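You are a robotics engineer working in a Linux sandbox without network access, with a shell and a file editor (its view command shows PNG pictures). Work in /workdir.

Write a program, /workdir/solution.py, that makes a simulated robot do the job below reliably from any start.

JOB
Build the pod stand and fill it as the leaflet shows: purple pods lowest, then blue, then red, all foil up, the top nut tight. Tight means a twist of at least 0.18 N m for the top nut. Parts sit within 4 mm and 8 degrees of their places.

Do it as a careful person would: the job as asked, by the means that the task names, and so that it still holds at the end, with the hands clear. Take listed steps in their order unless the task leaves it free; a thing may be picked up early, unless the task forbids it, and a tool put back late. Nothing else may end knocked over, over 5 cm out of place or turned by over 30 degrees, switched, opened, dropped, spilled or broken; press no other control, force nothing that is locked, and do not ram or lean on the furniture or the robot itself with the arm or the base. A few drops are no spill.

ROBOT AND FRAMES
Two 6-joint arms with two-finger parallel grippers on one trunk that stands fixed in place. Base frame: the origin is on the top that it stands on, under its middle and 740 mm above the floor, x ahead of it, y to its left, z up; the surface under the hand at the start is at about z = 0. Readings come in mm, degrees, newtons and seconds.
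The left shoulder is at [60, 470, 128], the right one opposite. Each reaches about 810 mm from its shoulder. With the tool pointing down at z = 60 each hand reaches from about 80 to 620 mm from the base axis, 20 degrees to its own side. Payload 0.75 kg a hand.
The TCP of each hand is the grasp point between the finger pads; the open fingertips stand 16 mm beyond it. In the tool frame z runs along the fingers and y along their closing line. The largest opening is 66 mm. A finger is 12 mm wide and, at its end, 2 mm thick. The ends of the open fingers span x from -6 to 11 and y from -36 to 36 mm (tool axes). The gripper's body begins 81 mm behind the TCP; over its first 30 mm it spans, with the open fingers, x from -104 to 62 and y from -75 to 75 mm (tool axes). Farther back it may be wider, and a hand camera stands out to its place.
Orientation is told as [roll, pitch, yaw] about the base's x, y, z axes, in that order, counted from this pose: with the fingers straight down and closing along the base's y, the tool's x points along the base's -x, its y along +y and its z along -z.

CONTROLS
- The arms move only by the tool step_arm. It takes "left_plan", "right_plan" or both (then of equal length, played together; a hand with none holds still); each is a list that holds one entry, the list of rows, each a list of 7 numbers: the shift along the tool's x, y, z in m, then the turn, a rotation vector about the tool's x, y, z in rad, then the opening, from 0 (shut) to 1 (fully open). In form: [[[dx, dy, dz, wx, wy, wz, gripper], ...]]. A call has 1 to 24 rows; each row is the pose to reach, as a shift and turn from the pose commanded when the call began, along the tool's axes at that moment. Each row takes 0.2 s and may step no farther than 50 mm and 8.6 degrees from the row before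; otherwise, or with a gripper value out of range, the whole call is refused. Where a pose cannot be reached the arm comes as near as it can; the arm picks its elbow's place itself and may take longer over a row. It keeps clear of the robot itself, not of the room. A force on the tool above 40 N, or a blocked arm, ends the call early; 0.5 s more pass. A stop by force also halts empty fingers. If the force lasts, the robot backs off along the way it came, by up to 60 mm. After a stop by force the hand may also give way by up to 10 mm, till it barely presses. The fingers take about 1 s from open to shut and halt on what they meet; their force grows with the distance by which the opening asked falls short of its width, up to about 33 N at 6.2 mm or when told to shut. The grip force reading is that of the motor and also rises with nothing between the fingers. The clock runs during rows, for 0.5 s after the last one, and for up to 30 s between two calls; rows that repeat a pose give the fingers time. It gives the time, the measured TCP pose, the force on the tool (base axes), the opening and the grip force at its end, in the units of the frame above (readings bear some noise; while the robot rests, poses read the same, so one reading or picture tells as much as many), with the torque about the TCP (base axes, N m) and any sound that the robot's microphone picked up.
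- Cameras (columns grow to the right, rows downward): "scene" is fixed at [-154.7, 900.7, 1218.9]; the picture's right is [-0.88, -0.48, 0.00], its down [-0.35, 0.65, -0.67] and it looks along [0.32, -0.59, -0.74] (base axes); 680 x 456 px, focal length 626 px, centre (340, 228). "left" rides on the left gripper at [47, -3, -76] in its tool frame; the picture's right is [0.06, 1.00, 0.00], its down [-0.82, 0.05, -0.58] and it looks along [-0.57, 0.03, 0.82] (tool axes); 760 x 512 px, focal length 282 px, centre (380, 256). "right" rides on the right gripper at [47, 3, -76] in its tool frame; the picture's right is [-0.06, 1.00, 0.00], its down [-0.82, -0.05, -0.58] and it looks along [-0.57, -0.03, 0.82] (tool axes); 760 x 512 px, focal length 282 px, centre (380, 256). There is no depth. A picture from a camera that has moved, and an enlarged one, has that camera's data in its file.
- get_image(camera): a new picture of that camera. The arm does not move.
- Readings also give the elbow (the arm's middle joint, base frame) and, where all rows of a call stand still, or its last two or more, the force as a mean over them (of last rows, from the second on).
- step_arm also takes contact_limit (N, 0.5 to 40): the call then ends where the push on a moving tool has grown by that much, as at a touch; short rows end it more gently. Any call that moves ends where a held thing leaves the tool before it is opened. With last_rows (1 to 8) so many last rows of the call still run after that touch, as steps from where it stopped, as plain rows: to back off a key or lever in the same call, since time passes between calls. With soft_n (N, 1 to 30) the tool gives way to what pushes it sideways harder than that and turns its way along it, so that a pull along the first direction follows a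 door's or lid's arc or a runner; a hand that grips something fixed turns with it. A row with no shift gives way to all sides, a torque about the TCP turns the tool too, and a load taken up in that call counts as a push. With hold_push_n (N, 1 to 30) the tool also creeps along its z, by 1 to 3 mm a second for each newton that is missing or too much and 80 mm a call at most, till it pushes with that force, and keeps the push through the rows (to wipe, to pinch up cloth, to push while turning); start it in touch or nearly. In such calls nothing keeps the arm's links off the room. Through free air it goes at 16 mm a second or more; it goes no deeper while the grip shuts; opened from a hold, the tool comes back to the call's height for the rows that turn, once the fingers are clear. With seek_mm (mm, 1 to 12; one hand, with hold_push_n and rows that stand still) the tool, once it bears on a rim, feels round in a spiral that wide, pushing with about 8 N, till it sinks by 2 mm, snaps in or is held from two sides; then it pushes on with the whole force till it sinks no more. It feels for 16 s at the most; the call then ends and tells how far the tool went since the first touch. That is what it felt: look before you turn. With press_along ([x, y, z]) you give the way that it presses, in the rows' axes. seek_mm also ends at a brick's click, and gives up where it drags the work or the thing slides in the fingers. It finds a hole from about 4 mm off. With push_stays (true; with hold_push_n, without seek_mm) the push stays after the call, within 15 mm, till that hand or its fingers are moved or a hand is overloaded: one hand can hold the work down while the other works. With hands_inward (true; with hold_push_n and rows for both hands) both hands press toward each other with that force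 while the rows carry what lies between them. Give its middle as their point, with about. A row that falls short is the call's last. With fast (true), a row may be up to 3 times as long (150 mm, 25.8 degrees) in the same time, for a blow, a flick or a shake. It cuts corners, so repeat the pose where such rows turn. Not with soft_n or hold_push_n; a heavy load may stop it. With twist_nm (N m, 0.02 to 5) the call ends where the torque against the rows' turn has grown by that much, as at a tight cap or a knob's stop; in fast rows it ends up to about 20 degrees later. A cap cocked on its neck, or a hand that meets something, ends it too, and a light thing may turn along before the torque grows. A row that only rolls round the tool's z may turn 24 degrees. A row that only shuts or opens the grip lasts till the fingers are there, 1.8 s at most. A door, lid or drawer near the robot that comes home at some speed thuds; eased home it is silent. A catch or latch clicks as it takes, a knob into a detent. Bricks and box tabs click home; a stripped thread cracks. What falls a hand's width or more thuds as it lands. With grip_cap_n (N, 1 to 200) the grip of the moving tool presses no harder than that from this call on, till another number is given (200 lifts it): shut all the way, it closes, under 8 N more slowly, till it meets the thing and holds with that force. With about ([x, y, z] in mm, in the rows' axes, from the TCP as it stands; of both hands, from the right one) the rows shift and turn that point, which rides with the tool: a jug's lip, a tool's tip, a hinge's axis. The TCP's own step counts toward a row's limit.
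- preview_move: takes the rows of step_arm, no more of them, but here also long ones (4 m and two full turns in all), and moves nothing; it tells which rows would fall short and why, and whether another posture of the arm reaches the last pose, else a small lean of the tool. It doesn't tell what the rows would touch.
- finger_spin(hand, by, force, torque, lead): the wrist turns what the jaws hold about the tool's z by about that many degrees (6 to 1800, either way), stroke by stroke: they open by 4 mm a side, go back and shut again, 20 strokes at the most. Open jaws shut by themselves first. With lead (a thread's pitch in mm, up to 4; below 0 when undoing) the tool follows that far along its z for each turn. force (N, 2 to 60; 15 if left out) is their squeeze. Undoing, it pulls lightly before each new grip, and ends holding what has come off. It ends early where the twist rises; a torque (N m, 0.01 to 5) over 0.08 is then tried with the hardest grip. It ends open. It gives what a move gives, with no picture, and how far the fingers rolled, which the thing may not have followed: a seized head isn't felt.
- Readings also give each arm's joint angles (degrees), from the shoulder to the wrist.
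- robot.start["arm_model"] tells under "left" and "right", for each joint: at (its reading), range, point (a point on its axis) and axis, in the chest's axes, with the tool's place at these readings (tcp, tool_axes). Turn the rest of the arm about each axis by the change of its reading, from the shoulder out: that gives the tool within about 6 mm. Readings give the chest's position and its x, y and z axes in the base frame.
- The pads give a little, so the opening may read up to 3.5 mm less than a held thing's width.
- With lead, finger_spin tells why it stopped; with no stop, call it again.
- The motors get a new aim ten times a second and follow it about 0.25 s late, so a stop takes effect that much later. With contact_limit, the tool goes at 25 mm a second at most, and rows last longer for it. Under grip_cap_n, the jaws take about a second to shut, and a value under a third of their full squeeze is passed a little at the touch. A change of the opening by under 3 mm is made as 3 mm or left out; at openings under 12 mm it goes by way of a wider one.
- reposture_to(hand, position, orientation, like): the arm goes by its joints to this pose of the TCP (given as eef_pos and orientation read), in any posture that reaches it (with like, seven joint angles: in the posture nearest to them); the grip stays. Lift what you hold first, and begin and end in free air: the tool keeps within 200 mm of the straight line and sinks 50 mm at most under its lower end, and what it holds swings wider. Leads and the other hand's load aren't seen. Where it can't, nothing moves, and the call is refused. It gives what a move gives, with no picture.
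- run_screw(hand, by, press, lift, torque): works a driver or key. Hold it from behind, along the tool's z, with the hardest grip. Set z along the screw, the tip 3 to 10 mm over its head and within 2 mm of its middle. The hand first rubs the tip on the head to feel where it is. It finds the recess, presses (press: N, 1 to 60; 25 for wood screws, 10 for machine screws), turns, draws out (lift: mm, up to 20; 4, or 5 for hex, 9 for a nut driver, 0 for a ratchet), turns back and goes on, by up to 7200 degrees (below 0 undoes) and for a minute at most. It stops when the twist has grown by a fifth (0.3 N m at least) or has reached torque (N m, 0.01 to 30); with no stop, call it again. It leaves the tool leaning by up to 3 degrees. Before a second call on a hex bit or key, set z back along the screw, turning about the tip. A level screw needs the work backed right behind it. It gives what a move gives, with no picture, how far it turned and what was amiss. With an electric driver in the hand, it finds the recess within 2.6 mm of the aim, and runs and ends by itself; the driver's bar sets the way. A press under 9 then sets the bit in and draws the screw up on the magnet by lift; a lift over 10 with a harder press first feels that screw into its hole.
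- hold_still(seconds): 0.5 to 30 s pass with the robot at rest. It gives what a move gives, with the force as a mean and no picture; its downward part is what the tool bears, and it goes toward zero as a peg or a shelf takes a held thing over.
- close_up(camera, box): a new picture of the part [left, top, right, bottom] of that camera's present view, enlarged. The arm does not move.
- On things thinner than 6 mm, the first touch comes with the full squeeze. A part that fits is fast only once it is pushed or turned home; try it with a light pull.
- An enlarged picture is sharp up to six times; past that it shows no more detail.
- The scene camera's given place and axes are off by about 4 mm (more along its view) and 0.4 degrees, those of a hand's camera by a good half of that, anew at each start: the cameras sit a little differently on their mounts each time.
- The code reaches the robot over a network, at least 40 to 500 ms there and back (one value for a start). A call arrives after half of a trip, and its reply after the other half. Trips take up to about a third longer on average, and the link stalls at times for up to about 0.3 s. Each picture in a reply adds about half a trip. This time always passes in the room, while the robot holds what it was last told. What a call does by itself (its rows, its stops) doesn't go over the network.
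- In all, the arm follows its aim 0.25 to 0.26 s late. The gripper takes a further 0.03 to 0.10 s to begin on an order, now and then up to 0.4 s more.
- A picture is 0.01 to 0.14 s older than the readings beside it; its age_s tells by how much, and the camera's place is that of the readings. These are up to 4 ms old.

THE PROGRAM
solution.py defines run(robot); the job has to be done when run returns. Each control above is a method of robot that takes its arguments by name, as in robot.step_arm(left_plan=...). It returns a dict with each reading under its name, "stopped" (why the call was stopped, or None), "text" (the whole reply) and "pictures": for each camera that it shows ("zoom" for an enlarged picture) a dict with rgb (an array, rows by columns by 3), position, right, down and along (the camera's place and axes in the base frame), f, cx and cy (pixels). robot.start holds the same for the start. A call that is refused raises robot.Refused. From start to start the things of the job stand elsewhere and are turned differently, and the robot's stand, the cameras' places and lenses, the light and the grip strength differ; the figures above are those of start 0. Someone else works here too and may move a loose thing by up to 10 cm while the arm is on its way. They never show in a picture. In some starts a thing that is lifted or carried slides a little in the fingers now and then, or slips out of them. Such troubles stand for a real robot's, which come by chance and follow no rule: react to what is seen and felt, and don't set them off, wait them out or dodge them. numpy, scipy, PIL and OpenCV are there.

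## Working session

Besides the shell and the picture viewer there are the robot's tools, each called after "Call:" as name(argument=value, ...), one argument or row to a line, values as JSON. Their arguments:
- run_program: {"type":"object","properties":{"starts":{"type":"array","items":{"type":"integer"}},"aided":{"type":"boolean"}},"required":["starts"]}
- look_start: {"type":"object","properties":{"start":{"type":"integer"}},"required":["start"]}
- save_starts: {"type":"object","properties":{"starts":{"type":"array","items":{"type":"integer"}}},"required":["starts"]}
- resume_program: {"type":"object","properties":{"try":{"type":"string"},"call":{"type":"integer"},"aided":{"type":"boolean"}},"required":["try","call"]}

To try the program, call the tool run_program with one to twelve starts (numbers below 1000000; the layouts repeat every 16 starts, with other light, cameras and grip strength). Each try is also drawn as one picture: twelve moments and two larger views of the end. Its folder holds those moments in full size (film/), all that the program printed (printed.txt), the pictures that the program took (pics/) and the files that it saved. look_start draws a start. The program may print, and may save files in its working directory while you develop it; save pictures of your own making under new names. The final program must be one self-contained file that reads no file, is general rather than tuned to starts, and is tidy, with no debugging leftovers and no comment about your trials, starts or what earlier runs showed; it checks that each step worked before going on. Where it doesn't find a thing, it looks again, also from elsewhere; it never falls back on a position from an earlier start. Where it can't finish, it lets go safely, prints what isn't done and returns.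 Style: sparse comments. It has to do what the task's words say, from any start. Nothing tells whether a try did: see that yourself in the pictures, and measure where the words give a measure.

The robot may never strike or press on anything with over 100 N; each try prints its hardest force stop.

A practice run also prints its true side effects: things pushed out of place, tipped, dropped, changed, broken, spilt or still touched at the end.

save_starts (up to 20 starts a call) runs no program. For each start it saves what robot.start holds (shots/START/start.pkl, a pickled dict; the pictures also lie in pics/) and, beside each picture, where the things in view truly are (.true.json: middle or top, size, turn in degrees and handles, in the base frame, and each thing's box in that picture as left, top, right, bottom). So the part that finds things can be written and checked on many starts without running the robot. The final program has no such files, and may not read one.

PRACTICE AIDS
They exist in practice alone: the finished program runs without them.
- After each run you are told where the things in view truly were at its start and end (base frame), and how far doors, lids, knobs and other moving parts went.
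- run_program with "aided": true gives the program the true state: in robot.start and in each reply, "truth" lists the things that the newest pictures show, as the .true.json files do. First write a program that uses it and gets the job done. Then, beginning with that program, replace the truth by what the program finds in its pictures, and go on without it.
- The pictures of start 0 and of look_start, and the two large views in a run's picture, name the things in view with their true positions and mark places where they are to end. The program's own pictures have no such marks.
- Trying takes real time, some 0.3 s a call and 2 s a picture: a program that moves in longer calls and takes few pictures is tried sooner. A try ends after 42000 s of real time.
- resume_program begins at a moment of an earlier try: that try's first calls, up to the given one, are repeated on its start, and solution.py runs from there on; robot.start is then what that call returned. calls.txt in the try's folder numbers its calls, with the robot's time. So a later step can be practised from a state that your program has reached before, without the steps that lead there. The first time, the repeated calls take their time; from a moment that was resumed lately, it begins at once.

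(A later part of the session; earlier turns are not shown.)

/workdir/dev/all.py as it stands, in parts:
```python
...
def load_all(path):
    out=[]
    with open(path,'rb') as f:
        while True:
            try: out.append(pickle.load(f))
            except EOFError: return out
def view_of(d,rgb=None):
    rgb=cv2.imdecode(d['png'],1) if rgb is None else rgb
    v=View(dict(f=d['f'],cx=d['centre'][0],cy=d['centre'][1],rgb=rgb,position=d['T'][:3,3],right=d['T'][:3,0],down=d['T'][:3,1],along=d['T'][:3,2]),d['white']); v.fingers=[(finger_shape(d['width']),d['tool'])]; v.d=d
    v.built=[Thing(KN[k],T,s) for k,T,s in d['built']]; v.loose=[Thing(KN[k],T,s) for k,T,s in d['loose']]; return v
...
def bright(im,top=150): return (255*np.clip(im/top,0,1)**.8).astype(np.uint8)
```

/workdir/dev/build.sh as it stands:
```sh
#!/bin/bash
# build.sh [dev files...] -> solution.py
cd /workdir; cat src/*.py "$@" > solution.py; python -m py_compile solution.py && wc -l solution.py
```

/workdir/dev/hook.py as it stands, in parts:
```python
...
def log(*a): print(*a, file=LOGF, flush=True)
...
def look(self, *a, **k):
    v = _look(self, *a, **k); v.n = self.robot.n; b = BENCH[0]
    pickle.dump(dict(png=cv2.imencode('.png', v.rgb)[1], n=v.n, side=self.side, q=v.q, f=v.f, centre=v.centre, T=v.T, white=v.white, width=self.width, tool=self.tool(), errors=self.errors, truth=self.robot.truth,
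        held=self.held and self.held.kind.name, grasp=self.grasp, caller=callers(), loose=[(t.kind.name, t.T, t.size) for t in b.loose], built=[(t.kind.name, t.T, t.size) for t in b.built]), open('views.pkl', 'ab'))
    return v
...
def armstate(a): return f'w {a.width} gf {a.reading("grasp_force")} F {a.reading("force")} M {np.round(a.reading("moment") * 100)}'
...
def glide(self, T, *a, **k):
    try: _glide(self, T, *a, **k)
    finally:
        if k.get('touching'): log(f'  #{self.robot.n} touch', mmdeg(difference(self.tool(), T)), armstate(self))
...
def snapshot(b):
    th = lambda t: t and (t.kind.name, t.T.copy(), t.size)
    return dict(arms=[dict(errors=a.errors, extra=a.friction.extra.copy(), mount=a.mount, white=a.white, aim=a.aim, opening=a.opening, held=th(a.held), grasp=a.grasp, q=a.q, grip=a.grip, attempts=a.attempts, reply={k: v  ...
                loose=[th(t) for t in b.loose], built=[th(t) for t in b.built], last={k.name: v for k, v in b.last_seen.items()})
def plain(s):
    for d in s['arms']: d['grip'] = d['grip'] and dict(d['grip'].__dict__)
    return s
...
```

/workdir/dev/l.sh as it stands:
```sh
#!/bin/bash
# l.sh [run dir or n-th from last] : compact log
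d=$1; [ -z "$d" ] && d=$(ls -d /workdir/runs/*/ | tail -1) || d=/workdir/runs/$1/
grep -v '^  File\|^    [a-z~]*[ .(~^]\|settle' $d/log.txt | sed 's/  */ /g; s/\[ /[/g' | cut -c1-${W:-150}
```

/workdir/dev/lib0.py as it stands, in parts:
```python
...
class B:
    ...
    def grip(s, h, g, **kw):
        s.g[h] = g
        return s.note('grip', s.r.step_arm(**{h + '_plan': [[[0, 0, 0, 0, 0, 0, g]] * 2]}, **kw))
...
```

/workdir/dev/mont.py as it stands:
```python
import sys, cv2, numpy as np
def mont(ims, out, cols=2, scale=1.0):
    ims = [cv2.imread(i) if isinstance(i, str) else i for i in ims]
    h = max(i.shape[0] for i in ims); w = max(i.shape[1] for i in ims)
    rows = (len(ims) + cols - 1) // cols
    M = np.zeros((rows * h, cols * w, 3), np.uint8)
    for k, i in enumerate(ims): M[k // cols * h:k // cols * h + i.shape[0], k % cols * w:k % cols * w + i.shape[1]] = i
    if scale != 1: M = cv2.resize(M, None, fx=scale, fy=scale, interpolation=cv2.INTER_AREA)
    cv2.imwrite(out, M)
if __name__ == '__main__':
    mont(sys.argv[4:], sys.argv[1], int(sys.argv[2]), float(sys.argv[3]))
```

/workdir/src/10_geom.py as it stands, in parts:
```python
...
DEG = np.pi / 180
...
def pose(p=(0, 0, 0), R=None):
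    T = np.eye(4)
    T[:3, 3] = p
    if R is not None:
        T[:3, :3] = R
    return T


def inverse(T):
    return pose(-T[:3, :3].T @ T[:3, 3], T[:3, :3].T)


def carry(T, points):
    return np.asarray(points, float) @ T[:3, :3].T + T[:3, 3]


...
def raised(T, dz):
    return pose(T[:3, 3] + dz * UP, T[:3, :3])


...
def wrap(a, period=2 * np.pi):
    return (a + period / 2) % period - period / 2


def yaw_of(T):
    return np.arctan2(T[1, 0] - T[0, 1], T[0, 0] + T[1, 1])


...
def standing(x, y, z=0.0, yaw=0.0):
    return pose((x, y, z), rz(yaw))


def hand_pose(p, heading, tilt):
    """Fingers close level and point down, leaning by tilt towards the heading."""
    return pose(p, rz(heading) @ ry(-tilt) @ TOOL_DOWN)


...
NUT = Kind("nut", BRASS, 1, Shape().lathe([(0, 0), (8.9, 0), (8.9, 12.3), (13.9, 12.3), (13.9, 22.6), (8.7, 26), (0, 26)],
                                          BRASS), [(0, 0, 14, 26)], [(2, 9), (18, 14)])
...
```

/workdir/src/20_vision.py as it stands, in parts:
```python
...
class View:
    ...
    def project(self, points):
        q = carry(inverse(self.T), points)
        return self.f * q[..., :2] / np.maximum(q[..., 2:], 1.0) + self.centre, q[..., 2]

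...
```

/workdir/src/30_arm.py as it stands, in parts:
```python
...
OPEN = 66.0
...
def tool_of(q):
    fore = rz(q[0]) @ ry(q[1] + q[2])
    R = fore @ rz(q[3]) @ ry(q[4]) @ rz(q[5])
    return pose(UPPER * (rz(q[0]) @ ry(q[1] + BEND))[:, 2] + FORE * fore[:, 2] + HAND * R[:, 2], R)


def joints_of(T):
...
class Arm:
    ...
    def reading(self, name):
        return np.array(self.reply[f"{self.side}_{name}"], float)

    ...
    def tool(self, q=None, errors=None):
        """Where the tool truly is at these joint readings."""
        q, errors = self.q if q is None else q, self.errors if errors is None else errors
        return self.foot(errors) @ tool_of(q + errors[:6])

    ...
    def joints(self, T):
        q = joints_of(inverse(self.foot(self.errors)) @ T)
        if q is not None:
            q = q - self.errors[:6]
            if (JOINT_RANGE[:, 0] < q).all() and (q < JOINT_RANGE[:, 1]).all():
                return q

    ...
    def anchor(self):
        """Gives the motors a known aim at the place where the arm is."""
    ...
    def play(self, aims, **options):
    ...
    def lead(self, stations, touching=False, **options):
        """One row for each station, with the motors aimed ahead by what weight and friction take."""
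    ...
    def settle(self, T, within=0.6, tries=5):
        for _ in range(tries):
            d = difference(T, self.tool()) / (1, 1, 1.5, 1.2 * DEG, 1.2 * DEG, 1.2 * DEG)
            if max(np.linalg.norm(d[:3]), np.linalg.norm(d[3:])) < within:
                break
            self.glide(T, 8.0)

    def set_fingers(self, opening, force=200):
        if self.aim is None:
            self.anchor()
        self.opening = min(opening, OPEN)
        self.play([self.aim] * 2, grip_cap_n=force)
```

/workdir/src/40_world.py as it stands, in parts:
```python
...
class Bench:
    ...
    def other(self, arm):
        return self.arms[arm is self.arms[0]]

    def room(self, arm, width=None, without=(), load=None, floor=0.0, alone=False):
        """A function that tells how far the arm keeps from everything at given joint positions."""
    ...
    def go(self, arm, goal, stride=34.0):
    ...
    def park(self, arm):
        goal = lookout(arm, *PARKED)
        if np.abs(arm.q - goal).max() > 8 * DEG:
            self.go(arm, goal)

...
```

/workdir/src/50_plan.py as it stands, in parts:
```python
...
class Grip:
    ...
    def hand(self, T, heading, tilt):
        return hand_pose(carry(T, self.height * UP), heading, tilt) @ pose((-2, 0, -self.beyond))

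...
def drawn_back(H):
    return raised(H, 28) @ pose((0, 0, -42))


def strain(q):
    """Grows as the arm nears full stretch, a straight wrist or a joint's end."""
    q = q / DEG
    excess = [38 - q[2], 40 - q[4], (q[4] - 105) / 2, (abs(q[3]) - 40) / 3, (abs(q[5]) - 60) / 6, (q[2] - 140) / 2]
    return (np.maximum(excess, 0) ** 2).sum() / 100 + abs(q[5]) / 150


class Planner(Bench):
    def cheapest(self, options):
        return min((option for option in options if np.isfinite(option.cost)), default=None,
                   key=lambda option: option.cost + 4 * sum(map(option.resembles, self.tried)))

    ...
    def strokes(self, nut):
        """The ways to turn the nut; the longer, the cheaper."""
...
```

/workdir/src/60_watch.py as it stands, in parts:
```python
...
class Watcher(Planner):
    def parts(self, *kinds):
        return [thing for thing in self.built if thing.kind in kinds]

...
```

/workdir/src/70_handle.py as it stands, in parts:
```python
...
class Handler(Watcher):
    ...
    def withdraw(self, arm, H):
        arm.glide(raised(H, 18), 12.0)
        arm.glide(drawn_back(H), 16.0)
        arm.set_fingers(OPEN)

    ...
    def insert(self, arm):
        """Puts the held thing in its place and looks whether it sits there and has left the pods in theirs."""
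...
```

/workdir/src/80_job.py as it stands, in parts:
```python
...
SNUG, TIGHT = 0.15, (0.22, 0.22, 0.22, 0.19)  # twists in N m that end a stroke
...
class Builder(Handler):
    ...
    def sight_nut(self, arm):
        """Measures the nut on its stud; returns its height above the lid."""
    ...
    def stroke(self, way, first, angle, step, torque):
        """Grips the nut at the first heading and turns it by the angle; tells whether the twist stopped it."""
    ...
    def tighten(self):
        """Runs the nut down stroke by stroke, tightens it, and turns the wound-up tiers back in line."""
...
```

View /workdir/runs/024_start0/film.png

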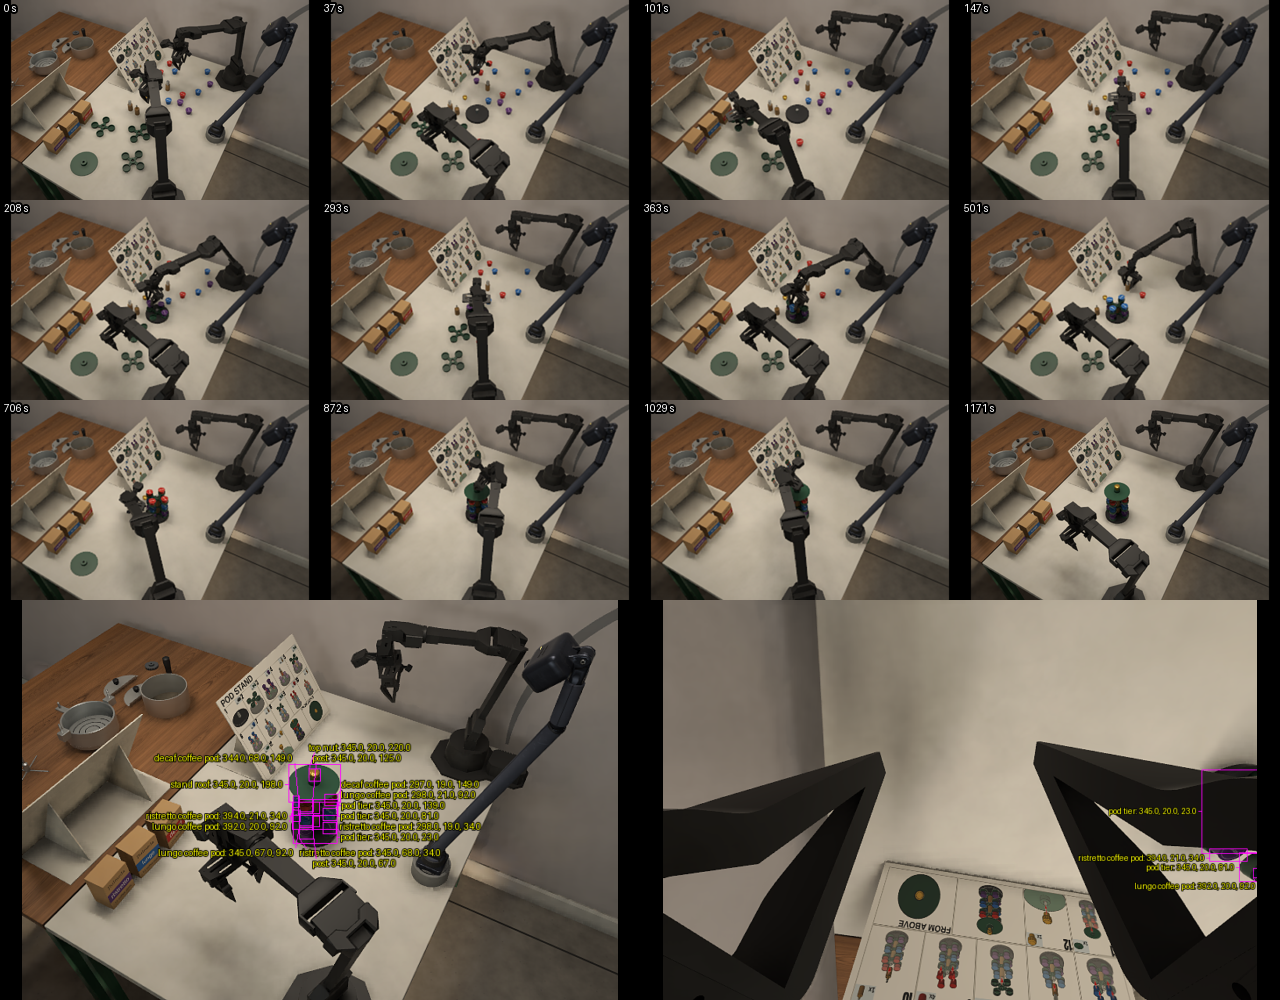

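```bash
cd /workdir && cat runs/024_start0/printed.txt | tail -5; grep -c . runs/024_start0/log.txt; dev/l.sh 024_start0 | grep -n 'TROUBLE\|!#\|survey\|END\|search\|shift\|forget\|inspect' | head -30; dev/l.sh 024_start0 | tail -45
```

```text
The stand is built and filled, and its nut is tight.
549
2: #40 survey 21 things; missing [] surplus []
448: !#587 step_arm stopped in row 18 (left hand): the torque grew by the amount asked; the commanded pose is now the measured one ['stopped in row 18 (le
455: !#594 step_arm stopped in row 9 (left hand): the torque grew by the amount asked; the commanded pose is now the measured one ['stopped in row 9 (left
459: !#601 step_arm stopped in row 6 (left hand): the torque grew by the amount asked; the commanded pose is now the measured one ['stopped in row 6 (left
466:END #608 t 1171.2 cpu 115
 #564 sight_nut 4.03
 #566 set_fingers w 26.6 gf 32.6 F [-2.6 8.3 0.4] M [4. 1. -2.]
 #568 set_fingers w 43.7 gf 0.1 F [-2.2 1.7 0.6] M [2. 16. 0.]
 #568 stroke -105 tq 0.15 stopped False
 fit#569 sight_stand stand good 0.89 seen 0.62 size 1000 d [-0.3 0.1 1. -0.3 0.1 -0. ]
 fit#569 sight_nut nut good 0.94 seen 1.00 size 318 d [-0. 0. -0.4 1.2 -0.3 -0. ]
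 #569 sight_nut 3.66
 #571 set_fingers w 26.9 gf 33.2 F [-1.2 2.5 0.4] M [15. 11. 0.]
 #573 set_fingers w 43.7 gf 0.0 F [-4.8 3.9 -2.6] M [-3. 5. 11.]
 #573 stroke -105 tq 0.15 stopped False
 fit#574 sight_stand stand good 0.85 seen 0.62 size 1018 d [0. 0.2 0.8 -0.3 0. -0. ]
 fit#574 sight_nut nut good 0.84 seen 1.00 size 317 d [-0.1 0. -0.4 1.3 -0.1 -0. ]
 #574 sight_nut 3.24
 #576 set_fingers w 26.6 gf 33.1 F [-1.9 4.5 0.7] M [6. 1. 2.]
 #578 set_fingers w 43.7 gf 0.1 F [-2.3 2.1 -0.5] M [6. 9. 3.]
 #578 stroke -105 tq 0.15 stopped False
 fit#579 sight_stand stand good 0.91 seen 0.61 size 997 d [0.1 0.1 1.1 -0.2 0. -0. ]
 fit#579 sight_nut nut good 0.94 seen 1.00 size 321 d [-0. -0. -0.3 0.9 -0.5 -0. ]
 #579 sight_nut 2.92
 #581 set_fingers w 26.6 gf 33.1 F [-1.7 3.2 0. ] M [15. 9. 3.]
 #583 set_fingers w 43.7 gf 0.0 F [0.3 -0.9 1.5] M [4. 8. -9.]
 #583 stroke -105 tq 0.15 stopped False
 fit#584 sight_stand stand good 0.90 seen 0.61 size 993 d [0. 0. 1.1 -0.3 0.1 -0. ]
 fit#584 sight_nut nut good 0.92 seen 1.00 size 322 d [-0.1 -0.1 -0.3 1.1 -0.2 0. ]
 #584 sight_nut 2.59
 #586 set_fingers w 26.6 gf 33.0 F [-3.2 9.3 -0.7] M [-11. -4. -3.]
 !#587 step_arm stopped in row 18 (left hand): the torque grew by the amount asked; the commanded pose is now the measured one ['stopped in row 18 (le
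 #589 set_fingers w 43.7 gf 0.0 F [1.9 -3.7 1.5] M [5. 12. 3.]
 #589 stroke -105 tq 0.15 stopped True
 fit#590 sight_stand stand good 0.88 seen 0.60 size 980 d [-0.1 -0.2 1.3 -0.3 -0.1 -0. ]
 fit#590 sight_nut nut good 0.86 seen 1.00 size 326 d [-0.1 -0.2 -0.4 1.2 0.2 0. ]
 #590 sight_nut 2.17
 #593 set_fingers w 26.6 gf 33.1 F [-3.6 7.1 0.6] M [-1. -1. 11.]
 !#594 step_arm stopped in row 9 (left hand): the torque grew by the amount asked; the commanded pose is now the measured one ['stopped in row 9 (left
 #596 set_fingers w 43.7 gf 0.0 F [-0.4 0.6 -1.4] M [-1. 0. 3.]
 #596 stroke -44 tq 0.22 stopped True
 #600 set_fingers w 26.6 gf 33.1 F [2.9 -4. 0.6] M [0. -8. 5.]
 !#601 step_arm stopped in row 6 (left hand): the torque grew by the amount asked; the commanded pose is now the measured one ['stopped in row 6 (left
 #603 set_fingers w 43.7 gf 0.0 F [0.4 -0.4 -0.9] M [6. -1. 1.]
 #603 stroke 12 tq 0.1 stopped True
 #606 set_fingers w 65.5 gf 0.0 F [2.1 -3.8 1.4] M [6. 14. 6.]
 fit#607 sight_stand stand good 0.90 seen 0.62 size 791 d [0.1 -1.1 1.4 0.1 -0.1 -0. ]
 fit#607 sight_nut nut good 0.70 seen 1.00 size 242 d [-0.3 0.2 0.3 0.3 0.1 -0. ]
 #607 sight_nut 2.46
END #608 t 1171.2 cpu 115
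```

```bash
cd /workdir && ls runs/023_start0 | head -20; grep -h 'nut z\|stroke\|more' runs/023_start0/log.txt | cut -c1-170 | tail -24; python - <<'EOF'
import sys; sys.path.insert(0,'/workdir/dev')
exec(open('/workdir/dev/all.py').read())
for run in ('023_start0','020_start0'):
    V=load_all(f'/workdir/runs/{run}/views.pkl')
    seen={}
    for d in V:
        for t in d['truth'] or []:
            n=t.get('name') if isinstance(t,dict) else None
            if n in ('top nut','stand roof','threaded post'): seen[n]=(d['n'],t)
    print(run, seen)
EOF
```

```text
calls.txt
film
film.png
log.txt
ov_446.jpg
ov_457.jpg
ov_467.jpg
ov_487.jpg
ov_500.jpg
ov_513.jpg
ov_526.jpg
ov_545.jpg
ov_559.jpg
pics
printed.txt
solution.py
start.pkl
states.pkl
views.pkl
  nut z 4.11
stroke 13 h 3.9 turned -105 None w 26.6 gf 33.3 F [ -2.3 -10.    0.7] M [ 2.  0. 12.] [ 0.2 -0.4  0.8  0.4  0.  -0.5]
stroke 14 h 8.2 turned -106 None w 26.6 gf 32.8 F [-2.2 -9.9 -0.6] M [-10. -15.  13.] [ 1.5 -1.4  5.5  0.4 -0.3 -0.6]
stroke 15 h 4.6 turned -105 None w 26.9 gf 33.0 F [-2.  -9.3  0.5] M [11. -4. 12.] [-0.2  0.3  2.3  0.5 -0.1 -0.2]
  nut z 3.14
stroke 16 h 3.1 turned -105 None w 26.6 gf 32.8 F [ -2.7 -10.8  -0.3] M [ 9. -3. 14.] [ 0.  -0.7  0.9  0.4  0.2 -0.4]
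stroke 17 h 2.9 turned -105 None w 26.6 gf 32.9 F [-2.6 -9.3 -0.8] M [ 2.  0. 15.] [-0.4 -0.1  1.1  0.6  0.1 -0.3]
stroke 18 h 2.2 turned -105 None w 26.6 gf 33.1 F [-2.2 -9.8 -0.9] M [ 5.  2. 13.] [-0.3 -0.   0.8  0.4  0.  -0.3]
  nut z 1.95
stroke 19 h 1.3 turned -106 None w 26.6 gf 32.9 F [ -1.5 -10.1   0.7] M [-1. -6. 13.] [ 0.4 -0.5  0.4  0.2  0.3 -0.7]
stroke 20 h 1.4 turned -62 stopped in row 13 (right hand): the torque grew by the amount asked; the commanded pose is now the measured one w 26.6 gf 32.7 F [2.3 5.1 3.2] 
stroke 21 h 2.2 turned -10 stopped in row 3 (right hand): the torque grew by the amount asked; the commanded pose is now the measured one w 26.6 gf 33.1 F [-4.8 -5.7 -0.5
more 2.5 turned -11.5 w 26.6 gf 32.9 F [7.1 6.9 3.9] M [-17.  20.  39.]
more 5.0 turned -14.0 w 26.6 gf 33.0 F [6.4 6.8 3.7] M [-13.  15.  38.]
more 7.5 turned -16.6 w 26.6 gf 33.1 F [6.  6.5 4.3] M [-15.  20.  42.]
more 10.0 turned -19.3 w 26.6 gf 33.0 F [5.6 6.  3.6] M [-8. 18. 45.]
more 12.5 turned -21.6 w 26.6 gf 33.4 F [5.  6.2 3.8] M [-11.  19.  55.]
more 15.0 turned -24.3 w 26.6 gf 33.1 F [5.4 6.5 3.9] M [-12.  22.  55.]
more 17.5 turned -27.0 w 26.6 gf 33.3 F [5.4 5.9 3.3] M [-9. 13. 32.]
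more 20.0 turned -29.6 w 26.6 gf 32.8 F [5.8 7.9 3.4] M [-8. 11. 43.]
more 22.5 turned -32.0 w 26.6 gf 32.7 F [4.7 6.7 4. ] M [-11.  22.  46.]
more 25.0 turned -34.5 w 26.6 gf 33.3 F [5.3 6.9 4.5] M [-9. 14. 47.]
more 27.5 turned -37.0 w 26.6 gf 33.2 F [4.9 6.6 3.4] M [-7. 23. 58.]
more 30.0 turned -39.9 w 26.6 gf 33.0 F [4.  6.5 3. ] M [-3. 14. 57.]
023_start0 {}
020_start0 {'threaded post': (311, {'name': 'threaded post', 'centre': [449.0, 70.0, 37.0], 'size': [28.0, 28.0, 73.0], 'yaw': -171.0, 'tilt': 0, 'foot_top_z': [0.0, 73.0]})}
```

```bash
cd /workdir && grep -l 'top nut' -r runs shots --include=*.json --include=*.txt --include=*.pkl 2>/dev/null | head; python - <<'EOF'
import sys; sys.path.insert(0,'/workdir/dev')
exec(open('/workdir/dev/all.py').read())
import os
for run in sorted(glob.glob('/workdir/runs/*/views.pkl')):
    V=load_all(run); seen={}
    for d in V:
        for t in d.get('truth') or []:
            n=t.get('name') if isinstance(t,dict) else None
            if n in ('top nut','stand roof','stand base'): seen[n]=(d['n'],t)
    if seen: print(run, seen)
V=load_all('/workdir/runs/024_start0/views.pkl')
print([(d['n'],d['caller'][1]) for d in V[-4:]])
ims=[cv2.imread(f'/workdir/runs/024_start0/ov_{d["n"]:04d}.jpg') for d in V[-2:]]
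raw=[cv2.imdecode(d['png'],1)[...,::-1] for d in V[-2:]]
out=[]
for d,a,b in zip(V[-2:],ims,raw):
    v=view_of(d); uv=v.project(v.built[-1].T[:3,3]+[0,0,8])[0].astype(int)
    out.append(np.hstack([cv2.resize(x[uv[1]-80:uv[1]+80,uv[0]-100:uv[0]+100],None,fx=3,fy=3,interpolation=cv2.INTER_CUBIC) for x in (a,bright(b,200))]))
if os.path.exists('/tmp/a.png'): os.remove('/tmp/a.png')
cv2.imwrite('/tmp/a.png',np.vstack(out))
EOF
```

```text
[(579, 'tighten'), (584, 'tighten'), (590, 'tighten'), (607, 'tighten')]
```

View /tmp/a.png

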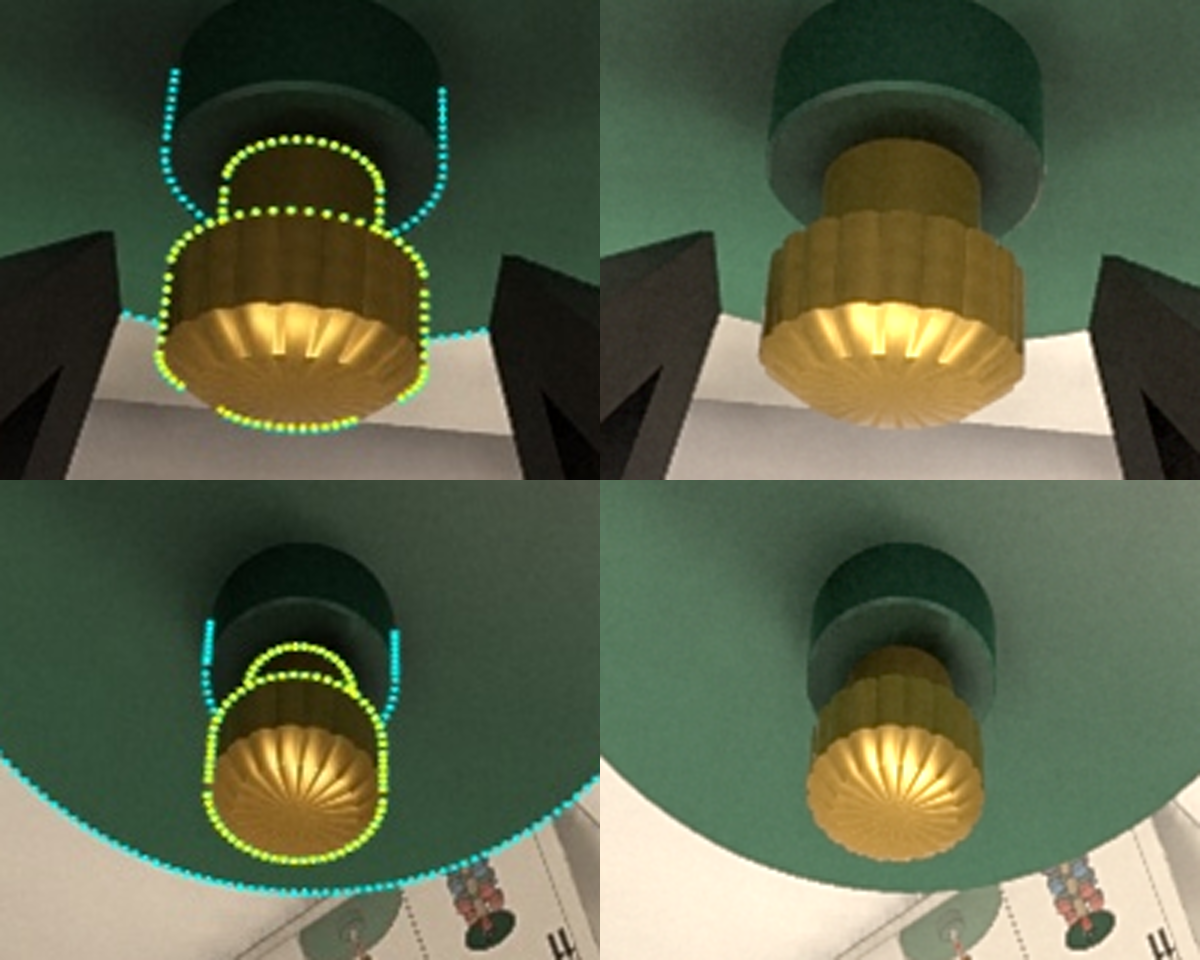

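```bash
cd /workdir && tail -12 runs/024_start0/calls.txt | cut -c1-120; python - <<'EOF'
import sys; sys.path.insert(0,'/workdir/dev')
exec(open('/workdir/dev/all.py').read())
S=load_all('/workdir/runs/024_start0/states.pkl'); print([s[0] for s in S][-6:])
EOF
dev/l.sh 024_start0 | grep -n '==' | tail -4; dev/l.sh 024_start0 | sed -n '325,345p'
```

```text
597 1154.5 s step_arm
598 1155.5 s step_arm
599 1156.5 s step_arm
600 1157.8 s step_arm
601 1161.0 s step_arm
602 1161.8 s reposture_to
603 1163.0 s step_arm
604 1164.3 s step_arm
605 1166.1 s step_arm
606 1167.3 s step_arm
607 1167.3 s get_image
608 1171.2 s step_arm
[414, 431, 440, 455, 463, 477]
299:== #440 t 761.0 cpu 103 built 19 loose 1 lid held
308:== #455 t 785.6 cpu 104 built 20 loose 1 
313:== #463 t 801.4 cpu 105 built 20 loose 0 nut held
322:== #477 t 825.9 cpu 106 built 21 loose 0 
 fit#480 sight_nut nut good 0.63 seen 1.00 size 244 d [-0.6 0.6 1.4 -0.1 -0.3 -0. ]
 #480 sight_nut 9.38
 #485 set_fingers w 26.9 gf 32.6 F [-3.5 8.2 -0.1] M [-7. -2. -9.]
 #487 set_fingers w 43.7 gf 0.2 F [-6.9 6.5 -3.6] M [-4. 3. 8.]
 #487 stroke -105 tq 0.15 stopped False
 fit#488 sight_stand stand good 0.84 seen 0.64 size 1095 d [-0.7 1.4 1. -0.1 -0. -0. ]
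 fit#488 sight_nut nut good 0.86 seen 1.00 size 323 d [-0.1 0.3 -0. 1. 0. 0. ]
 #488 sight_nut 9.33
 #490 set_fingers w 26.6 gf 32.5 F [-3.9 10.5 0.6] M [1. -4. -4.]
 #492 set_fingers w 43.7 gf 0.1 F [-6. 6.1 -2.8] M [7. -4. 10.]
 #492 stroke -105 tq 0.15 stopped False
 fit#493 sight_stand stand good 0.79 seen 0.66 size 1107 d [-0. 0.2 1.2 -0.3 0. -0. ]
 fit#493 sight_nut nut good 0.85 seen 1.00 size 314 d [-0.1 0.1 -0.3 1.2 -0.2 0. ]
 #493 sight_nut 9.00
 #495 set_fingers w 26.6 gf 33.0 F [-3.1 9.5 -0.7] M [-2. -2. -3.]
 #497 set_fingers w 43.4 gf 0.0 F [-6.3 6.4 -4.2] M [0. -6. 10.]
 #497 stroke -105 tq 0.15 stopped False
 fit#498 sight_stand stand good 0.79 seen 0.65 size 1083 d [0.2 0. 1.1 -0.3 -0. -0. ]
 fit#498 sight_nut nut good 0.84 seen 1.00 size 317 d [-0.1 0. -0.3 1.2 -0.1 0. ]
 #498 sight_nut 8.68
 #500 set_fingers w 26.6 gf 33.1 F [-3.7 10.2 0. ] M [-7. -7. -5.]
```

```bash
cd /workdir && cat > dev/r.py <<'EOF'

RESUME = ('024_start0', 477)
def show_truth(b):
    for t in b.robot.truth or []:
        if 'pod' not in t['name'] or 'tier' in t['name']: log('   T', {k: v for k, v in t.items() if k != 'box'})
def main(b):
    b.tighten()
    way = b.tried[-1]; arm, nut = way.arm, way.thing; middle = way.heading - way.span / 2
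    arm.look(); show_truth(b)
    o = b.other(arm)
    for h in np.arange(0, 360, 15) * DEG:
        q = o.joints(hand_pose(nut.T[:3, 3] + (0, 0, 20), h, 50 * DEG) @ pose((0, 0, -70)))
        if q is not None and b.room(o, alone=True)(q) > 15 and strain(q) < 8: break
    else: q = None
    if q is not None:
        b.park(arm); b.go(o, q); o.look(nut.T[:3, 3], 4); show_truth(b); b.park(o)
    b.go(arm, arm.joints(drawn_back(way.grip.hand(nut.T, middle, way.tilt))))
    b.sight_nut(arm); arm.opening = way.grip.taking
    for height in (15, 0): arm.glide(raised(way.grip.hand(nut.T, middle - 30 * DEG, way.tilt), height), 10.0)
    arm.settle(way.grip.hand(nut.T, middle - 30 * DEG, way.tilt), 0.9, 3); arm.set_fingers(0)
    arm.anchor(); H = tool_of(arm.aim); H0 = arm.tool(); c = carry(H @ inverse(H0) @ nut.T, (0, 0, 0))
    for k in range(1, 36):
        R = pose(c) @ standing(0, 0, 0, 2 * k * DEG) @ pose(-c)
        arm.play([joints_of(R @ H)] * 4)
        arm.look(); yaw = {t['name'] + str(round(t['centre'][2])): t['yaw'] for t in b.robot.truth if 'coffee' not in t['name']}
        log(f'undo {2 * k} turned {yaw_of(arm.tool() @ inverse(H0)) / DEG:.1f}', armstate(arm), yaw)
    arm.set_fingers(44); b.withdraw(arm, arm.tool())
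EOF
dev/build.sh dev/hook.py dev/r.py
```

```text
1990 solution.py
```

Call:
resume_program(
  try="024_start0",
  call=477,
  aided=true,
)

```text
start 0: the program ran to its end; ended at 1255 s after 224 calls; force stops 0; side effects: none; picture: runs/025_start0/film.png
truly, at the start (base frame, mm): pod tier middle [366.0, 185.0, 7.0], turned -3.0 degrees; ristretto coffee pod middle [265.0, -115.0, 14.0], turned 4.0 degrees; ristretto coffee pod middle [193.0, -80.0, 14.0], turned 123.0 degrees; ristretto coffee pod middle [479.0, -211.0, 14.0], turned -130.0 degrees; ristretto coffee pod middle [168.0, -348.0, 14.0], turned 158.0 degrees; post middle [387.0, -189.0, 37.0], turned 75.0 degrees; pod tier middle [303.0, 347.0, 7.0], turned -97.0 degrees; lungo coffee pod middle [331.0, -92.0, 14.0], turned 9.0 degrees; lungo coffee pod middle [418.0, -348.0, 14.0], turned -103.0 degrees; lungo coffee pod middle [206.0, -247.0, 14.0], turned 91.0 degrees; lungo coffee pod middle [229.0, -451.0, 14.0], turned -118.0 degrees; post middle [501.0, 61.0, 37.0], turned 17.0 degrees; pod tier middle [562.0, 245.0, 7.0], turned -73.0 degrees; decaf coffee pod middle [494.0, -293.0, 14.0], turned 30.0 degrees; decaf coffee pod middle [486.0, -404.0, 14.0], turned 140.0 degrees; decaf coffee pod middle [279.0, -177.0, 14.0], turned -3.0 degrees
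truly, at the end (base frame, mm): pod tier middle [345.0, 20.0, 81.0], turned -1.0 degrees; ristretto coffee pod middle [298.0, 19.0, 34.0], turned 139.0 degrees; ristretto coffee pod middle [394.0, 21.0, 34.0], turned -115.0 degrees; ristretto coffee pod middle [345.0, 68.0, 34.0], turned 40.0 degrees; post middle [345.0, 20.0, 125.0], turned 94.0 degrees; pod tier middle [345.0, 20.0, 139.0], turned -176.0 degrees; lungo coffee pod middle [346.0, 67.0, 92.0], turned -6.0 degrees; lungo coffee pod middle [392.0, 19.0, 91.0], turned 26.0 degrees; lungo coffee pod middle [298.0, 21.0, 92.0], turned 168.0 degrees; post middle [345.0, 20.0, 67.0], turned 1.0 degrees; pod tier middle [345.0, 20.0, 23.0], turned -89.0 degrees; decaf coffee pod middle [341.0, 67.0, 150.0], turned 46.0 degrees; decaf coffee pod middle [297.0, 16.0, 150.0], turned 159.0 degrees; stand roof middle [345.0, 20.0, 199.0], turned -109.0 degrees; top nut middle [345.0, 20.0, 220.0], turned -175.0 degrees; pod stand leaflet middle [654.0, -271.0, 133.0], turned -90.0 degrees
The stand is built and filled, and its nut is tight.
```

```bash
cd /workdir; W=260 dev/l.sh 025_start0 | grep -v 'fit#' | tail -82 | sed "s/'//g; s/pod tier/t/g; s/threaded post/tp/; s/stand roof/roof/; s/top nut/nut/; s/stopped in row \([0-9]*\).*/stop row \1/" | cut -c1-230
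```

```text
 #574 set_fingers w 43.7 gf 0.2 F [-5.9 5.6 -2.6] M [-8. 0. 5.]
 #574 stroke -105 tq 0.15 stopped False
 #575 sight_nut 3.49
 #577 set_fingers w 26.6 gf 32.8 F [-2.4 8.9 0.6] M [-5. -2. -5.]
 #579 set_fingers w 43.7 gf 0.0 F [-7.2 6.6 -3.8] M [1. -3. 9.]
 #579 stroke -105 tq 0.15 stopped False
 #580 sight_nut 3.20
 #582 set_fingers w 26.6 gf 33.0 F [-1.6 2.2 -0.4] M [15. 14. 0.]
 #584 set_fingers w 43.7 gf 0.0 F [-7. 6.8 -3.2] M [-4. -10. 3.]
 #584 stroke -105 tq 0.15 stopped False
 #585 sight_nut 2.79
 #587 set_fingers w 26.6 gf 33.0 F [-0.9 1.9 0.3] M [15. 13. 1.]
 #589 set_fingers w 43.7 gf 0.1 F [-5.4 6.3 -2.5] M [-8. 5. 12.]
 #589 stroke -105 tq 0.15 stopped False
 #590 sight_nut 2.44
 #593 set_fingers w 26.6 gf 33.2 F [-2. 9.5 -0.4] M [-5. -3. -6.]
 !#594 step_arm stop row 19
 #596 set_fingers w 43.7 gf 0.0 F [2. -2.4 2. ] M [5. 12. 0.]
 #596 stroke -105 tq 0.15 stopped True
 #597 sight_nut 2.15
 #599 set_fingers w 26.9 gf 32.7 F [-3. 7.5 0.6] M [-7. -8. -9.]
 !#600 step_arm stop row 6
 #602 set_fingers w 43.7 gf 0.1 F [-0.9 -0.2 -1.9] M [3. -1. 0.]
 #602 stroke -44 tq 0.22 stopped True
 #606 set_fingers w 26.6 gf 32.7 F [-0.5 0.7 -0.9] M [8. 1. 10.]
 !#607 step_arm stop row 8
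 #609 set_fingers w 43.7 gf 0.0 F [0.9 -0.5 1.1] M [10. 3. 1.]
 #609 stroke 12 tq 0.1 stopped True
 #612 set_fingers w 65.5 gf 0.1 F [2.8 -4.2 0.8] M [10. 8. -8.]
 #613 sight_nut 2.41
 T {name: t, centre: [345.0, 20.0, 81.0], size: [136.0, 136.0, 14.0], yaw: 1.0, tilt: 0, foot_top_z: [74.0, 88.0]}
 T {name: post, centre: [345.0, 20.0, 125.0], size: [28.0, 28.0, 74.0], yaw: 95.0, tilt: 0, foot_top_z: [88.0, 162.0]}
 T {name: t, centre: [345.0, 20.0, 139.0], size: [136.0, 136.0, 14.0], yaw: -174.0, tilt: 0, foot_top_z: [132.0, 146.0]}
 T {name: post, centre: [345.0, 20.0, 67.0], size: [28.0, 28.0, 74.0], yaw: 2.0, tilt: 0, foot_top_z: [30.0, 104.0]}
 T {name: t, centre: [345.0, 20.0, 23.0], size: [136.0, 136.0, 14.0], yaw: -89.0, tilt: 0, foot_top_z: [16.0, 30.0]}
 T {name: tp, centre: [345.0, 20.0, 183.0], size: [28.0, 28.0, 73.0], yaw: -173.0, tilt: 0, foot_top_z: [146.0, 219.0]}
 T {name: t, centre: [345.0, 20.0, 81.0], size: [136.0, 136.0, 14.0], yaw: 1.0, tilt: 0, foot_top_z: [74.0, 88.0]}
 T {name: post, centre: [345.0, 20.0, 125.0], size: [28.0, 28.0, 74.0], yaw: 95.0, tilt: 0, foot_top_z: [88.0, 162.0]}
 T {name: t, centre: [345.0, 20.0, 139.0], size: [136.0, 136.0, 14.0], yaw: -174.0, tilt: 0, foot_top_z: [132.0, 146.0]}
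 T {name: post, centre: [345.0, 20.0, 67.0], size: [28.0, 28.0, 74.0], yaw: 2.0, tilt: 0, foot_top_z: [30.0, 104.0]}
 T {name: t, centre: [345.0, 20.0, 23.0], size: [136.0, 136.0, 14.0], yaw: -89.0, tilt: 0, foot_top_z: [16.0, 30.0]}
 T {name: tp, centre: [345.0, 20.0, 183.0], size: [28.0, 28.0, 73.0], yaw: -173.0, tilt: 0, foot_top_z: [146.0, 219.0]}
 #622 sight_nut 2.38
 #625 set_fingers w 26.6 gf 33.4 F [1.3 -1.3 4.8] M [17. 8. -5.]
undo 2 turned 1.7 w 26.6 gf 33.1 F [5. -5.8 4.8] M [12. 23. -17.] {t81: 1.0, post125: 96.0, t139: -173.0, post67: 3.0, t23: -89.0, tp183: -171.0}
undo 4 turned 3.7 w 26.6 gf 32.3 F [4.8 -5.6 3.5] M [16. 27. -26.] {t81: 2.0, post125: 97.0, t139: -172.0, post67: 3.0, t23: -89.0, tp183: -169.0}
undo 6 turned 5.7 w 26.6 gf 32.4 F [5.6 -6.6 3.4] M [16. 11. -20.] {t81: 2.0, post125: 98.0, t139: -171.0, post67: 3.0, t23: -89.0, tp183: -168.0}
undo 8 turned 7.7 w 26.6 gf 33.0 F [4.5 -6.4 3.8] M [15. 24. -26.] {t81: 2.0, post125: 98.0, t139: -171.0, post67: 3.0, t23: -89.0, tp183: -168.0}
undo 10 turned 9.8 w 26.6 gf 32.5 F [4.9 -6.5 4.1] M [8. 31. -16.] {t81: 2.0, post125: 97.0, t139: -172.0, post67: 3.0, t23: -89.0, tp183: -169.0}
undo 12 turned 12.2 w 26.6 gf 33.1 F [0.3 -0.9 0.6] M [-13. 10. -17.] {t81: 1.0, post125: 97.0, t139: -172.0, post67: 3.0, t23: -89.0, tp183: -169.0}
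undo 14 turned 14.1 w 26.6 gf 32.7 F [3.4 -6.4 4.3] M [9. 29. -16.] {t81: 1.0, post125: 96.0, t139: -173.0, post67: 3.0, t23: -89.0, tp183: -170.0}
undo 16 turned 16.1 w 26.6 gf 33.3 F [4.7 -7.3 3.9] M [12. 27. -11.] {t81: 1.0, post125: 96.0, t139: -173.0, post67: 3.0, t23: -89.0, tp183: -171.0}
undo 18 turned 18.1 w 26.6 gf 33.1 F [1.4 -2.8 1.4] M [-9. 14. -10.] {t81: 1.0, post125: 96.0, t139: -174.0, post67: 3.0, t23: -89.0, tp183: -171.0}
undo 20 turned 20.2 w 26.6 gf 33.2 F [4.4 -6.7 4.7] M [6. 25. -7.] {t81: 0.0, post125: 95.0, t139: -174.0, post67: 2.0, t23: -89.0, tp183: -172.0}
undo 22 turned 21.9 w 26.6 gf 32.8 F [2. -3.8 1.6] M [-20. 12. -5.] {t81: 0.0, post125: 95.0, t139: -175.0, post67: 2.0, t23: -89.0, tp183: -173.0}
undo 24 turned 24.1 w 26.6 gf 32.5 F [2.9 -7.2 4.4] M [8. 22. -9.] {t81: 0.0, post125: 95.0, t139: -175.0, post67: 2.0, t23: -89.0, tp183: -173.0}
undo 26 turned 26.2 w 26.6 gf 33.6 F [2.4 -3.8 0.5] M [-14. 14. -8.] {t81: 0.0, post125: 95.0, t139: -175.0, post67: 2.0, t23: -89.0, tp183: -173.0}
undo 28 turned 28.1 w 26.6 gf 33.3 F [3.3 -5.8 2.2] M [8. 22. -9.] {t81: 0.0, post125: 95.0, t139: -175.0, post67: 2.0, t23: -89.0, tp183: -173.0}
undo 30 turned 30.3 w 26.6 gf 32.5 F [-0.9 0.9 -1.7] M [-16. 4. -11.] {t81: 0.0, post125: 95.0, t139: -175.0, post67: 3.0, t23: -89.0, tp183: -173.0}
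undo 32 turned 32.5 w 26.6 gf 32.3 F [1.8 -1.4 -0.8] M [-7. 8. -10.] {t81: 0.0, post125: 95.0, t139: -175.0, post67: 2.0, t23: -89.0, tp184: -174.0}
undo 34 turned 34.4 w 26.6 gf 32.8 F [1.7 -2.2 -0.6] M [0. 17. -6.] {t81: 0.0, post125: 95.0, t139: -175.0, post67: 2.0, t23: -89.0, tp183: -174.0}
undo 36 turned 36.5 w 26.6 gf 33.2 F [-3.3 4.5 -4.5] M [5. 2. -9.] {t81: 0.0, post125: 95.0, t139: -175.0, post67: 2.0, t23: -89.0, tp184: -175.0}
undo 38 turned 38.7 w 26.6 gf 33.6 F [-3.8 7. -4.3] M [-15. 2. -14.] {t81: -1.0, post125: 94.0, t139: -175.0, post67: 2.0, t23: -89.0, tp184: -175.0}
undo 40 turned 40.5 w 26.6 gf 33.1 F [-3.5 7.8 -5.3] M [-13. 7. -13.] {t81: -1.0, post125: 94.0, t139: -176.0, post67: 2.0, t23: -89.0, tp184: -175.0}
undo 42 turned 42.7 w 26.6 gf 33.0 F [-3.8 5.7 -3.6] M [-10. 8. -11.] {t81: -1.0, post125: 94.0, t139: -176.0, post67: 1.0, t23: -89.0, tp184: -176.0}
undo 44 turned 44.9 w 26.6 gf 33.3 F [-1.9 5.7 -4.2] M [-10. 10. -10.] {t81: -1.0, post125: 94.0, t139: -176.0, post67: 1.0, t23: -89.0, tp184: -176.0}
undo 46 turned 46.7 w 26.6 gf 32.7 F [-3.1 7. -4.6] M [-15. 12. -13.] {t81: -1.0, post125: 94.0, t139: -176.0, post67: 1.0, t23: -89.0, tp184: -176.0}
undo 48 turned 48.5 w 26.6 gf 32.5 F [-4.3 7.9 -4.4] M [-15. 6. -9.] {t81: -1.0, post125: 94.0, t139: -176.0, post67: 1.0, t23: -89.0, tp184: -176.0}
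undo 50 turned 50.9 w 26.6 gf 32.6 F [-3.7 8.6 -5.2] M [-11. 7. -12.] {t81: -1.0, post125: 94.0, t139: -176.0, post67: 1.0, t23: -89.0, tp184: -176.0}
undo 52 turned 52.7 w 26.6 gf 32.8 F [-3. 8.6 -5.7] M [-14. 9. -13.] {t81: -1.0, post125: 94.0, t139: -176.0, post67: 1.0, t23: -89.0, tp184: -176.0}
undo 54 turned 54.7 w 26.6 gf 33.2 F [-3.2 8.5 -5. ] M [-20. 8. -10.] {t81: -1.0, post125: 94.0, t139: -176.0, post67: 1.0, t23: -89.0, tp184: -176.0}
undo 56 turned 56.8 w 26.6 gf 33.1 F [-3.5 8.1 -5.9] M [-18. 6. -11.] {t81: -1.0, post125: 94.0, t139: -176.0, post67: 1.0, t23: -89.0, tp184: -176.0}
undo 58 turned 58.8 w 26.6 gf 32.5 F [-3.6 7.6 -5.7] M [-19. 6. -12.] {t81: -1.0, post125: 94.0, t139: -176.0, post67: 1.0, t23: -89.0, tp184: -176.0}
undo 60 turned 60.9 w 26.6 gf 33.1 F [-3.3 8.9 -5.8] M [-20. 11. -16.] {t81: -1.0, post125: 94.0, t139: -176.0, post67: 1.0, t23: -89.0, tp184: -176.0}
undo 62 turned 62.8 w 26.6 gf 33.3 F [-3. 7.7 -5.9] M [-24. 11. -17.] {t81: -1.0, post125: 94.0, t139: -176.0, post67: 1.0, t23: -89.0, tp184: -176.0}
undo 64 turned 65.0 w 26.6 gf 32.7 F [-2.9 6.7 -5. ] M [-15. 12. -9.] {t81: -1.0, post125: 94.0, t139: -176.0, post67: 1.0, t23: -89.0, tp184: -176.0}
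undo 66 turned 67.0 w 26.6 gf 33.3 F [-3.6 9.3 -6.3] M [-16. 9. -14.] {t81: -1.0, post125: 94.0, t139: -176.0, post67: 1.0, t23: -89.0, tp184: -176.0}
undo 68 turned 69.0 w 26.6 gf 32.8 F [-3. 8.5 -6.5] M [-19. 6. -12.] {t81: -1.0, post125: 94.0, t139: -176.0, post67: 1.0, t23: -89.0, tp184: -176.0}
undo 70 turned 70.9 w 26.6 gf 33.3 F [-2.8 8.1 -6.3] M [-20. 7. -16.] {t81: -1.0, post125: 94.0, t139: -176.0, post67: 1.0, t23: -89.0, tp185: -176.0}
 #697 set_fingers w 43.7 gf 0.0 F [-1.4 3.7 -2.7] M [6. 5. 0.]
 #700 set_fingers w 65.5 gf 0.0 F [0.6 -1.2 -2.5] M [3. 11. 9.]
END #701 t 1255.0 cpu 10
```

```bash
cd /workdir && cat > dev/r.py <<'EOF'

RESUME = ('024_start0', 477)
REC = []
def truth_yaws(b, arm, nut):
    out = {}
    arm.look(nut.T[:3, 3] + (0, 0, 24), 14)
    for t in b.robot.truth:
        if 'coffee' not in t['name']: out[t['name'].split()[-1] + str(round(t['centre'][2]))] = t['yaw']
        if t['name'] in ('top nut', 'stand roof') and len(REC) < 2: log(t)
    return out
def steps(b, way, start, angles, shut, tag):
    arm, nut = way.arm, way.thing
    now = np.arctan2(-arm.tool()[0, 1], arm.tool()[1, 1])
    arm.lead([arm.joints(way.grip.hand(nut.T, h, way.tilt)) for h in np.linspace(start + wrap(now - start), start, 20)])
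    arm.settle(way.grip.hand(nut.T, start, way.tilt), 0.9, 3)
    if shut: arm.set_fingers(0)
    for a in angles:
        q = arm.joints(way.grip.hand(nut.T, start + a * DEG, way.tilt)); arm.lead([q] * 3, touching=True)
        r = dict(tag=tag, a=a, q=arm.q.copy(), aim=arm.aim.copy(), F=arm.reading('force'), M=arm.reading('moment'), H=arm.tool(), yaws=truth_yaws(b, arm, nut) if shut else None)
        REC.append(r); log(tag, a, armstate(arm), r['yaws'])
    if shut:
        arm.set_fingers(way.grip.taking); log('released', truth_yaws(b, arm, nut))
def main(b):
    way = b.cheapest(b.strokes(b.parts(NUT)[0])); arm, nut, middle = way.arm, way.thing, way.heading - way.span / 2
    log('way', arm.side, way.tilt / DEG, way.heading / DEG, way.span / DEG)
    b.park(b.other(arm)); arm.opening = OPEN
    b.go(arm, arm.joints(drawn_back(way.grip.hand(nut.T, middle, way.tilt)))); b.sight_nut(arm); arm.opening = way.grip.taking
    for height in (15, 0): arm.glide(raised(way.grip.hand(nut.T, middle, way.tilt), height), 10.0)
    for _ in range(40):
        b.stroke(way, way.heading, -way.span, 5 * DEG, SNUG)
        if b.sight_nut(arm) < 2.62: break
    log('near', truth_yaws(b, arm, nut))
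    pickle.dump((b.robot.n, 'x', plain(snapshot(b))), open('states.pkl', 'ab')); log('snap', b.robot.n)
    down = -np.arange(3, 100, 3)
    steps(b, way, way.heading, down, False, 'free-')
    steps(b, way, way.heading - 99 * DEG, -down, False, 'free+')
    steps(b, way, way.heading, down, True, 'tight1')
    steps(b, way, way.heading, down[:18], True, 'tight2')
    steps(b, way, way.heading - 99 * DEG, -down, True, 'undo')
    pickle.dump(REC, open('rec.pkl', 'wb'))
    b.withdraw(arm, arm.tool())
EOF
dev/build.sh dev/hook.py dev/r.py
```

```text
2004 solution.py
```

Call:
resume_program(
  try="024_start0",
  call=477,
  aided=true,
)

```text
start 0: the program ran to its end; ended at 1398 s after 371 calls; force stops 0; side effects: none; picture: runs/026_start0/film.png
truly, at the start (base frame, mm): pod tier middle [366.0, 185.0, 7.0], turned -3.0 degrees; ristretto coffee pod middle [265.0, -115.0, 14.0], turned 4.0 degrees; ristretto coffee pod middle [193.0, -80.0, 14.0], turned 123.0 degrees; ristretto coffee pod middle [479.0, -211.0, 14.0], turned -130.0 degrees; ristretto coffee pod middle [168.0, -348.0, 14.0], turned 158.0 degrees; post middle [387.0, -189.0, 37.0], turned 75.0 degrees; pod tier middle [303.0, 347.0, 7.0], turned -97.0 degrees; lungo coffee pod middle [331.0, -92.0, 14.0], turned 9.0 degrees; lungo coffee pod middle [418.0, -348.0, 14.0], turned -103.0 degrees; lungo coffee pod middle [206.0, -247.0, 14.0], turned 91.0 degrees; lungo coffee pod middle [229.0, -451.0, 14.0], turned -118.0 degrees; post middle [501.0, 61.0, 37.0], turned 17.0 degrees; pod tier middle [562.0, 245.0, 7.0], turned -73.0 degrees; decaf coffee pod middle [494.0, -293.0, 14.0], turned 30.0 degrees; decaf coffee pod middle [486.0, -404.0, 14.0], turned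 140.0 degrees; decaf coffee pod middle [279.0, -177.0, 14.0], turned -3.0 degrees
truly, at the end (base frame, mm): pod tier middle [345.0, 20.0, 81.0], turned 0.0 degrees; ristretto coffee pod middle [298.0, 19.0, 34.0], turned 139.0 degrees; ristretto coffee pod middle [394.0, 21.0, 34.0], turned -115.0 degrees; ristretto coffee pod middle [345.0, 68.0, 34.0], turned 40.0 degrees; post middle [345.0, 20.0, 125.0], turned 95.0 degrees; pod tier middle [345.0, 20.0, 139.0], turned -177.0 degrees; lungo coffee pod middle [344.0, 68.0, 92.0], turned -7.0 degrees; lungo coffee pod middle [393.0, 20.0, 91.0], turned 27.0 degrees; lungo coffee pod middle [297.0, 19.0, 92.0], turned 169.0 degrees; post middle [345.0, 20.0, 67.0], turned 2.0 degrees; pod tier middle [345.0, 20.0, 23.0], turned -90.0 degrees; decaf coffee pod middle [342.0, 68.0, 149.0], turned 40.0 degrees; decaf coffee pod middle [297.0, 17.0, 150.0], turned 159.0 degrees; stand roof middle [345.0, 20.0, 199.0], turned -105.0 degrees; top nut middle [345.0, 20.0, 220.0], turned -170.0 degrees; pod stand leaflet middle [654.0, -271.0, 133.0], turned -90.0 degrees
The stand is built and filled, and its nut is tight.
```

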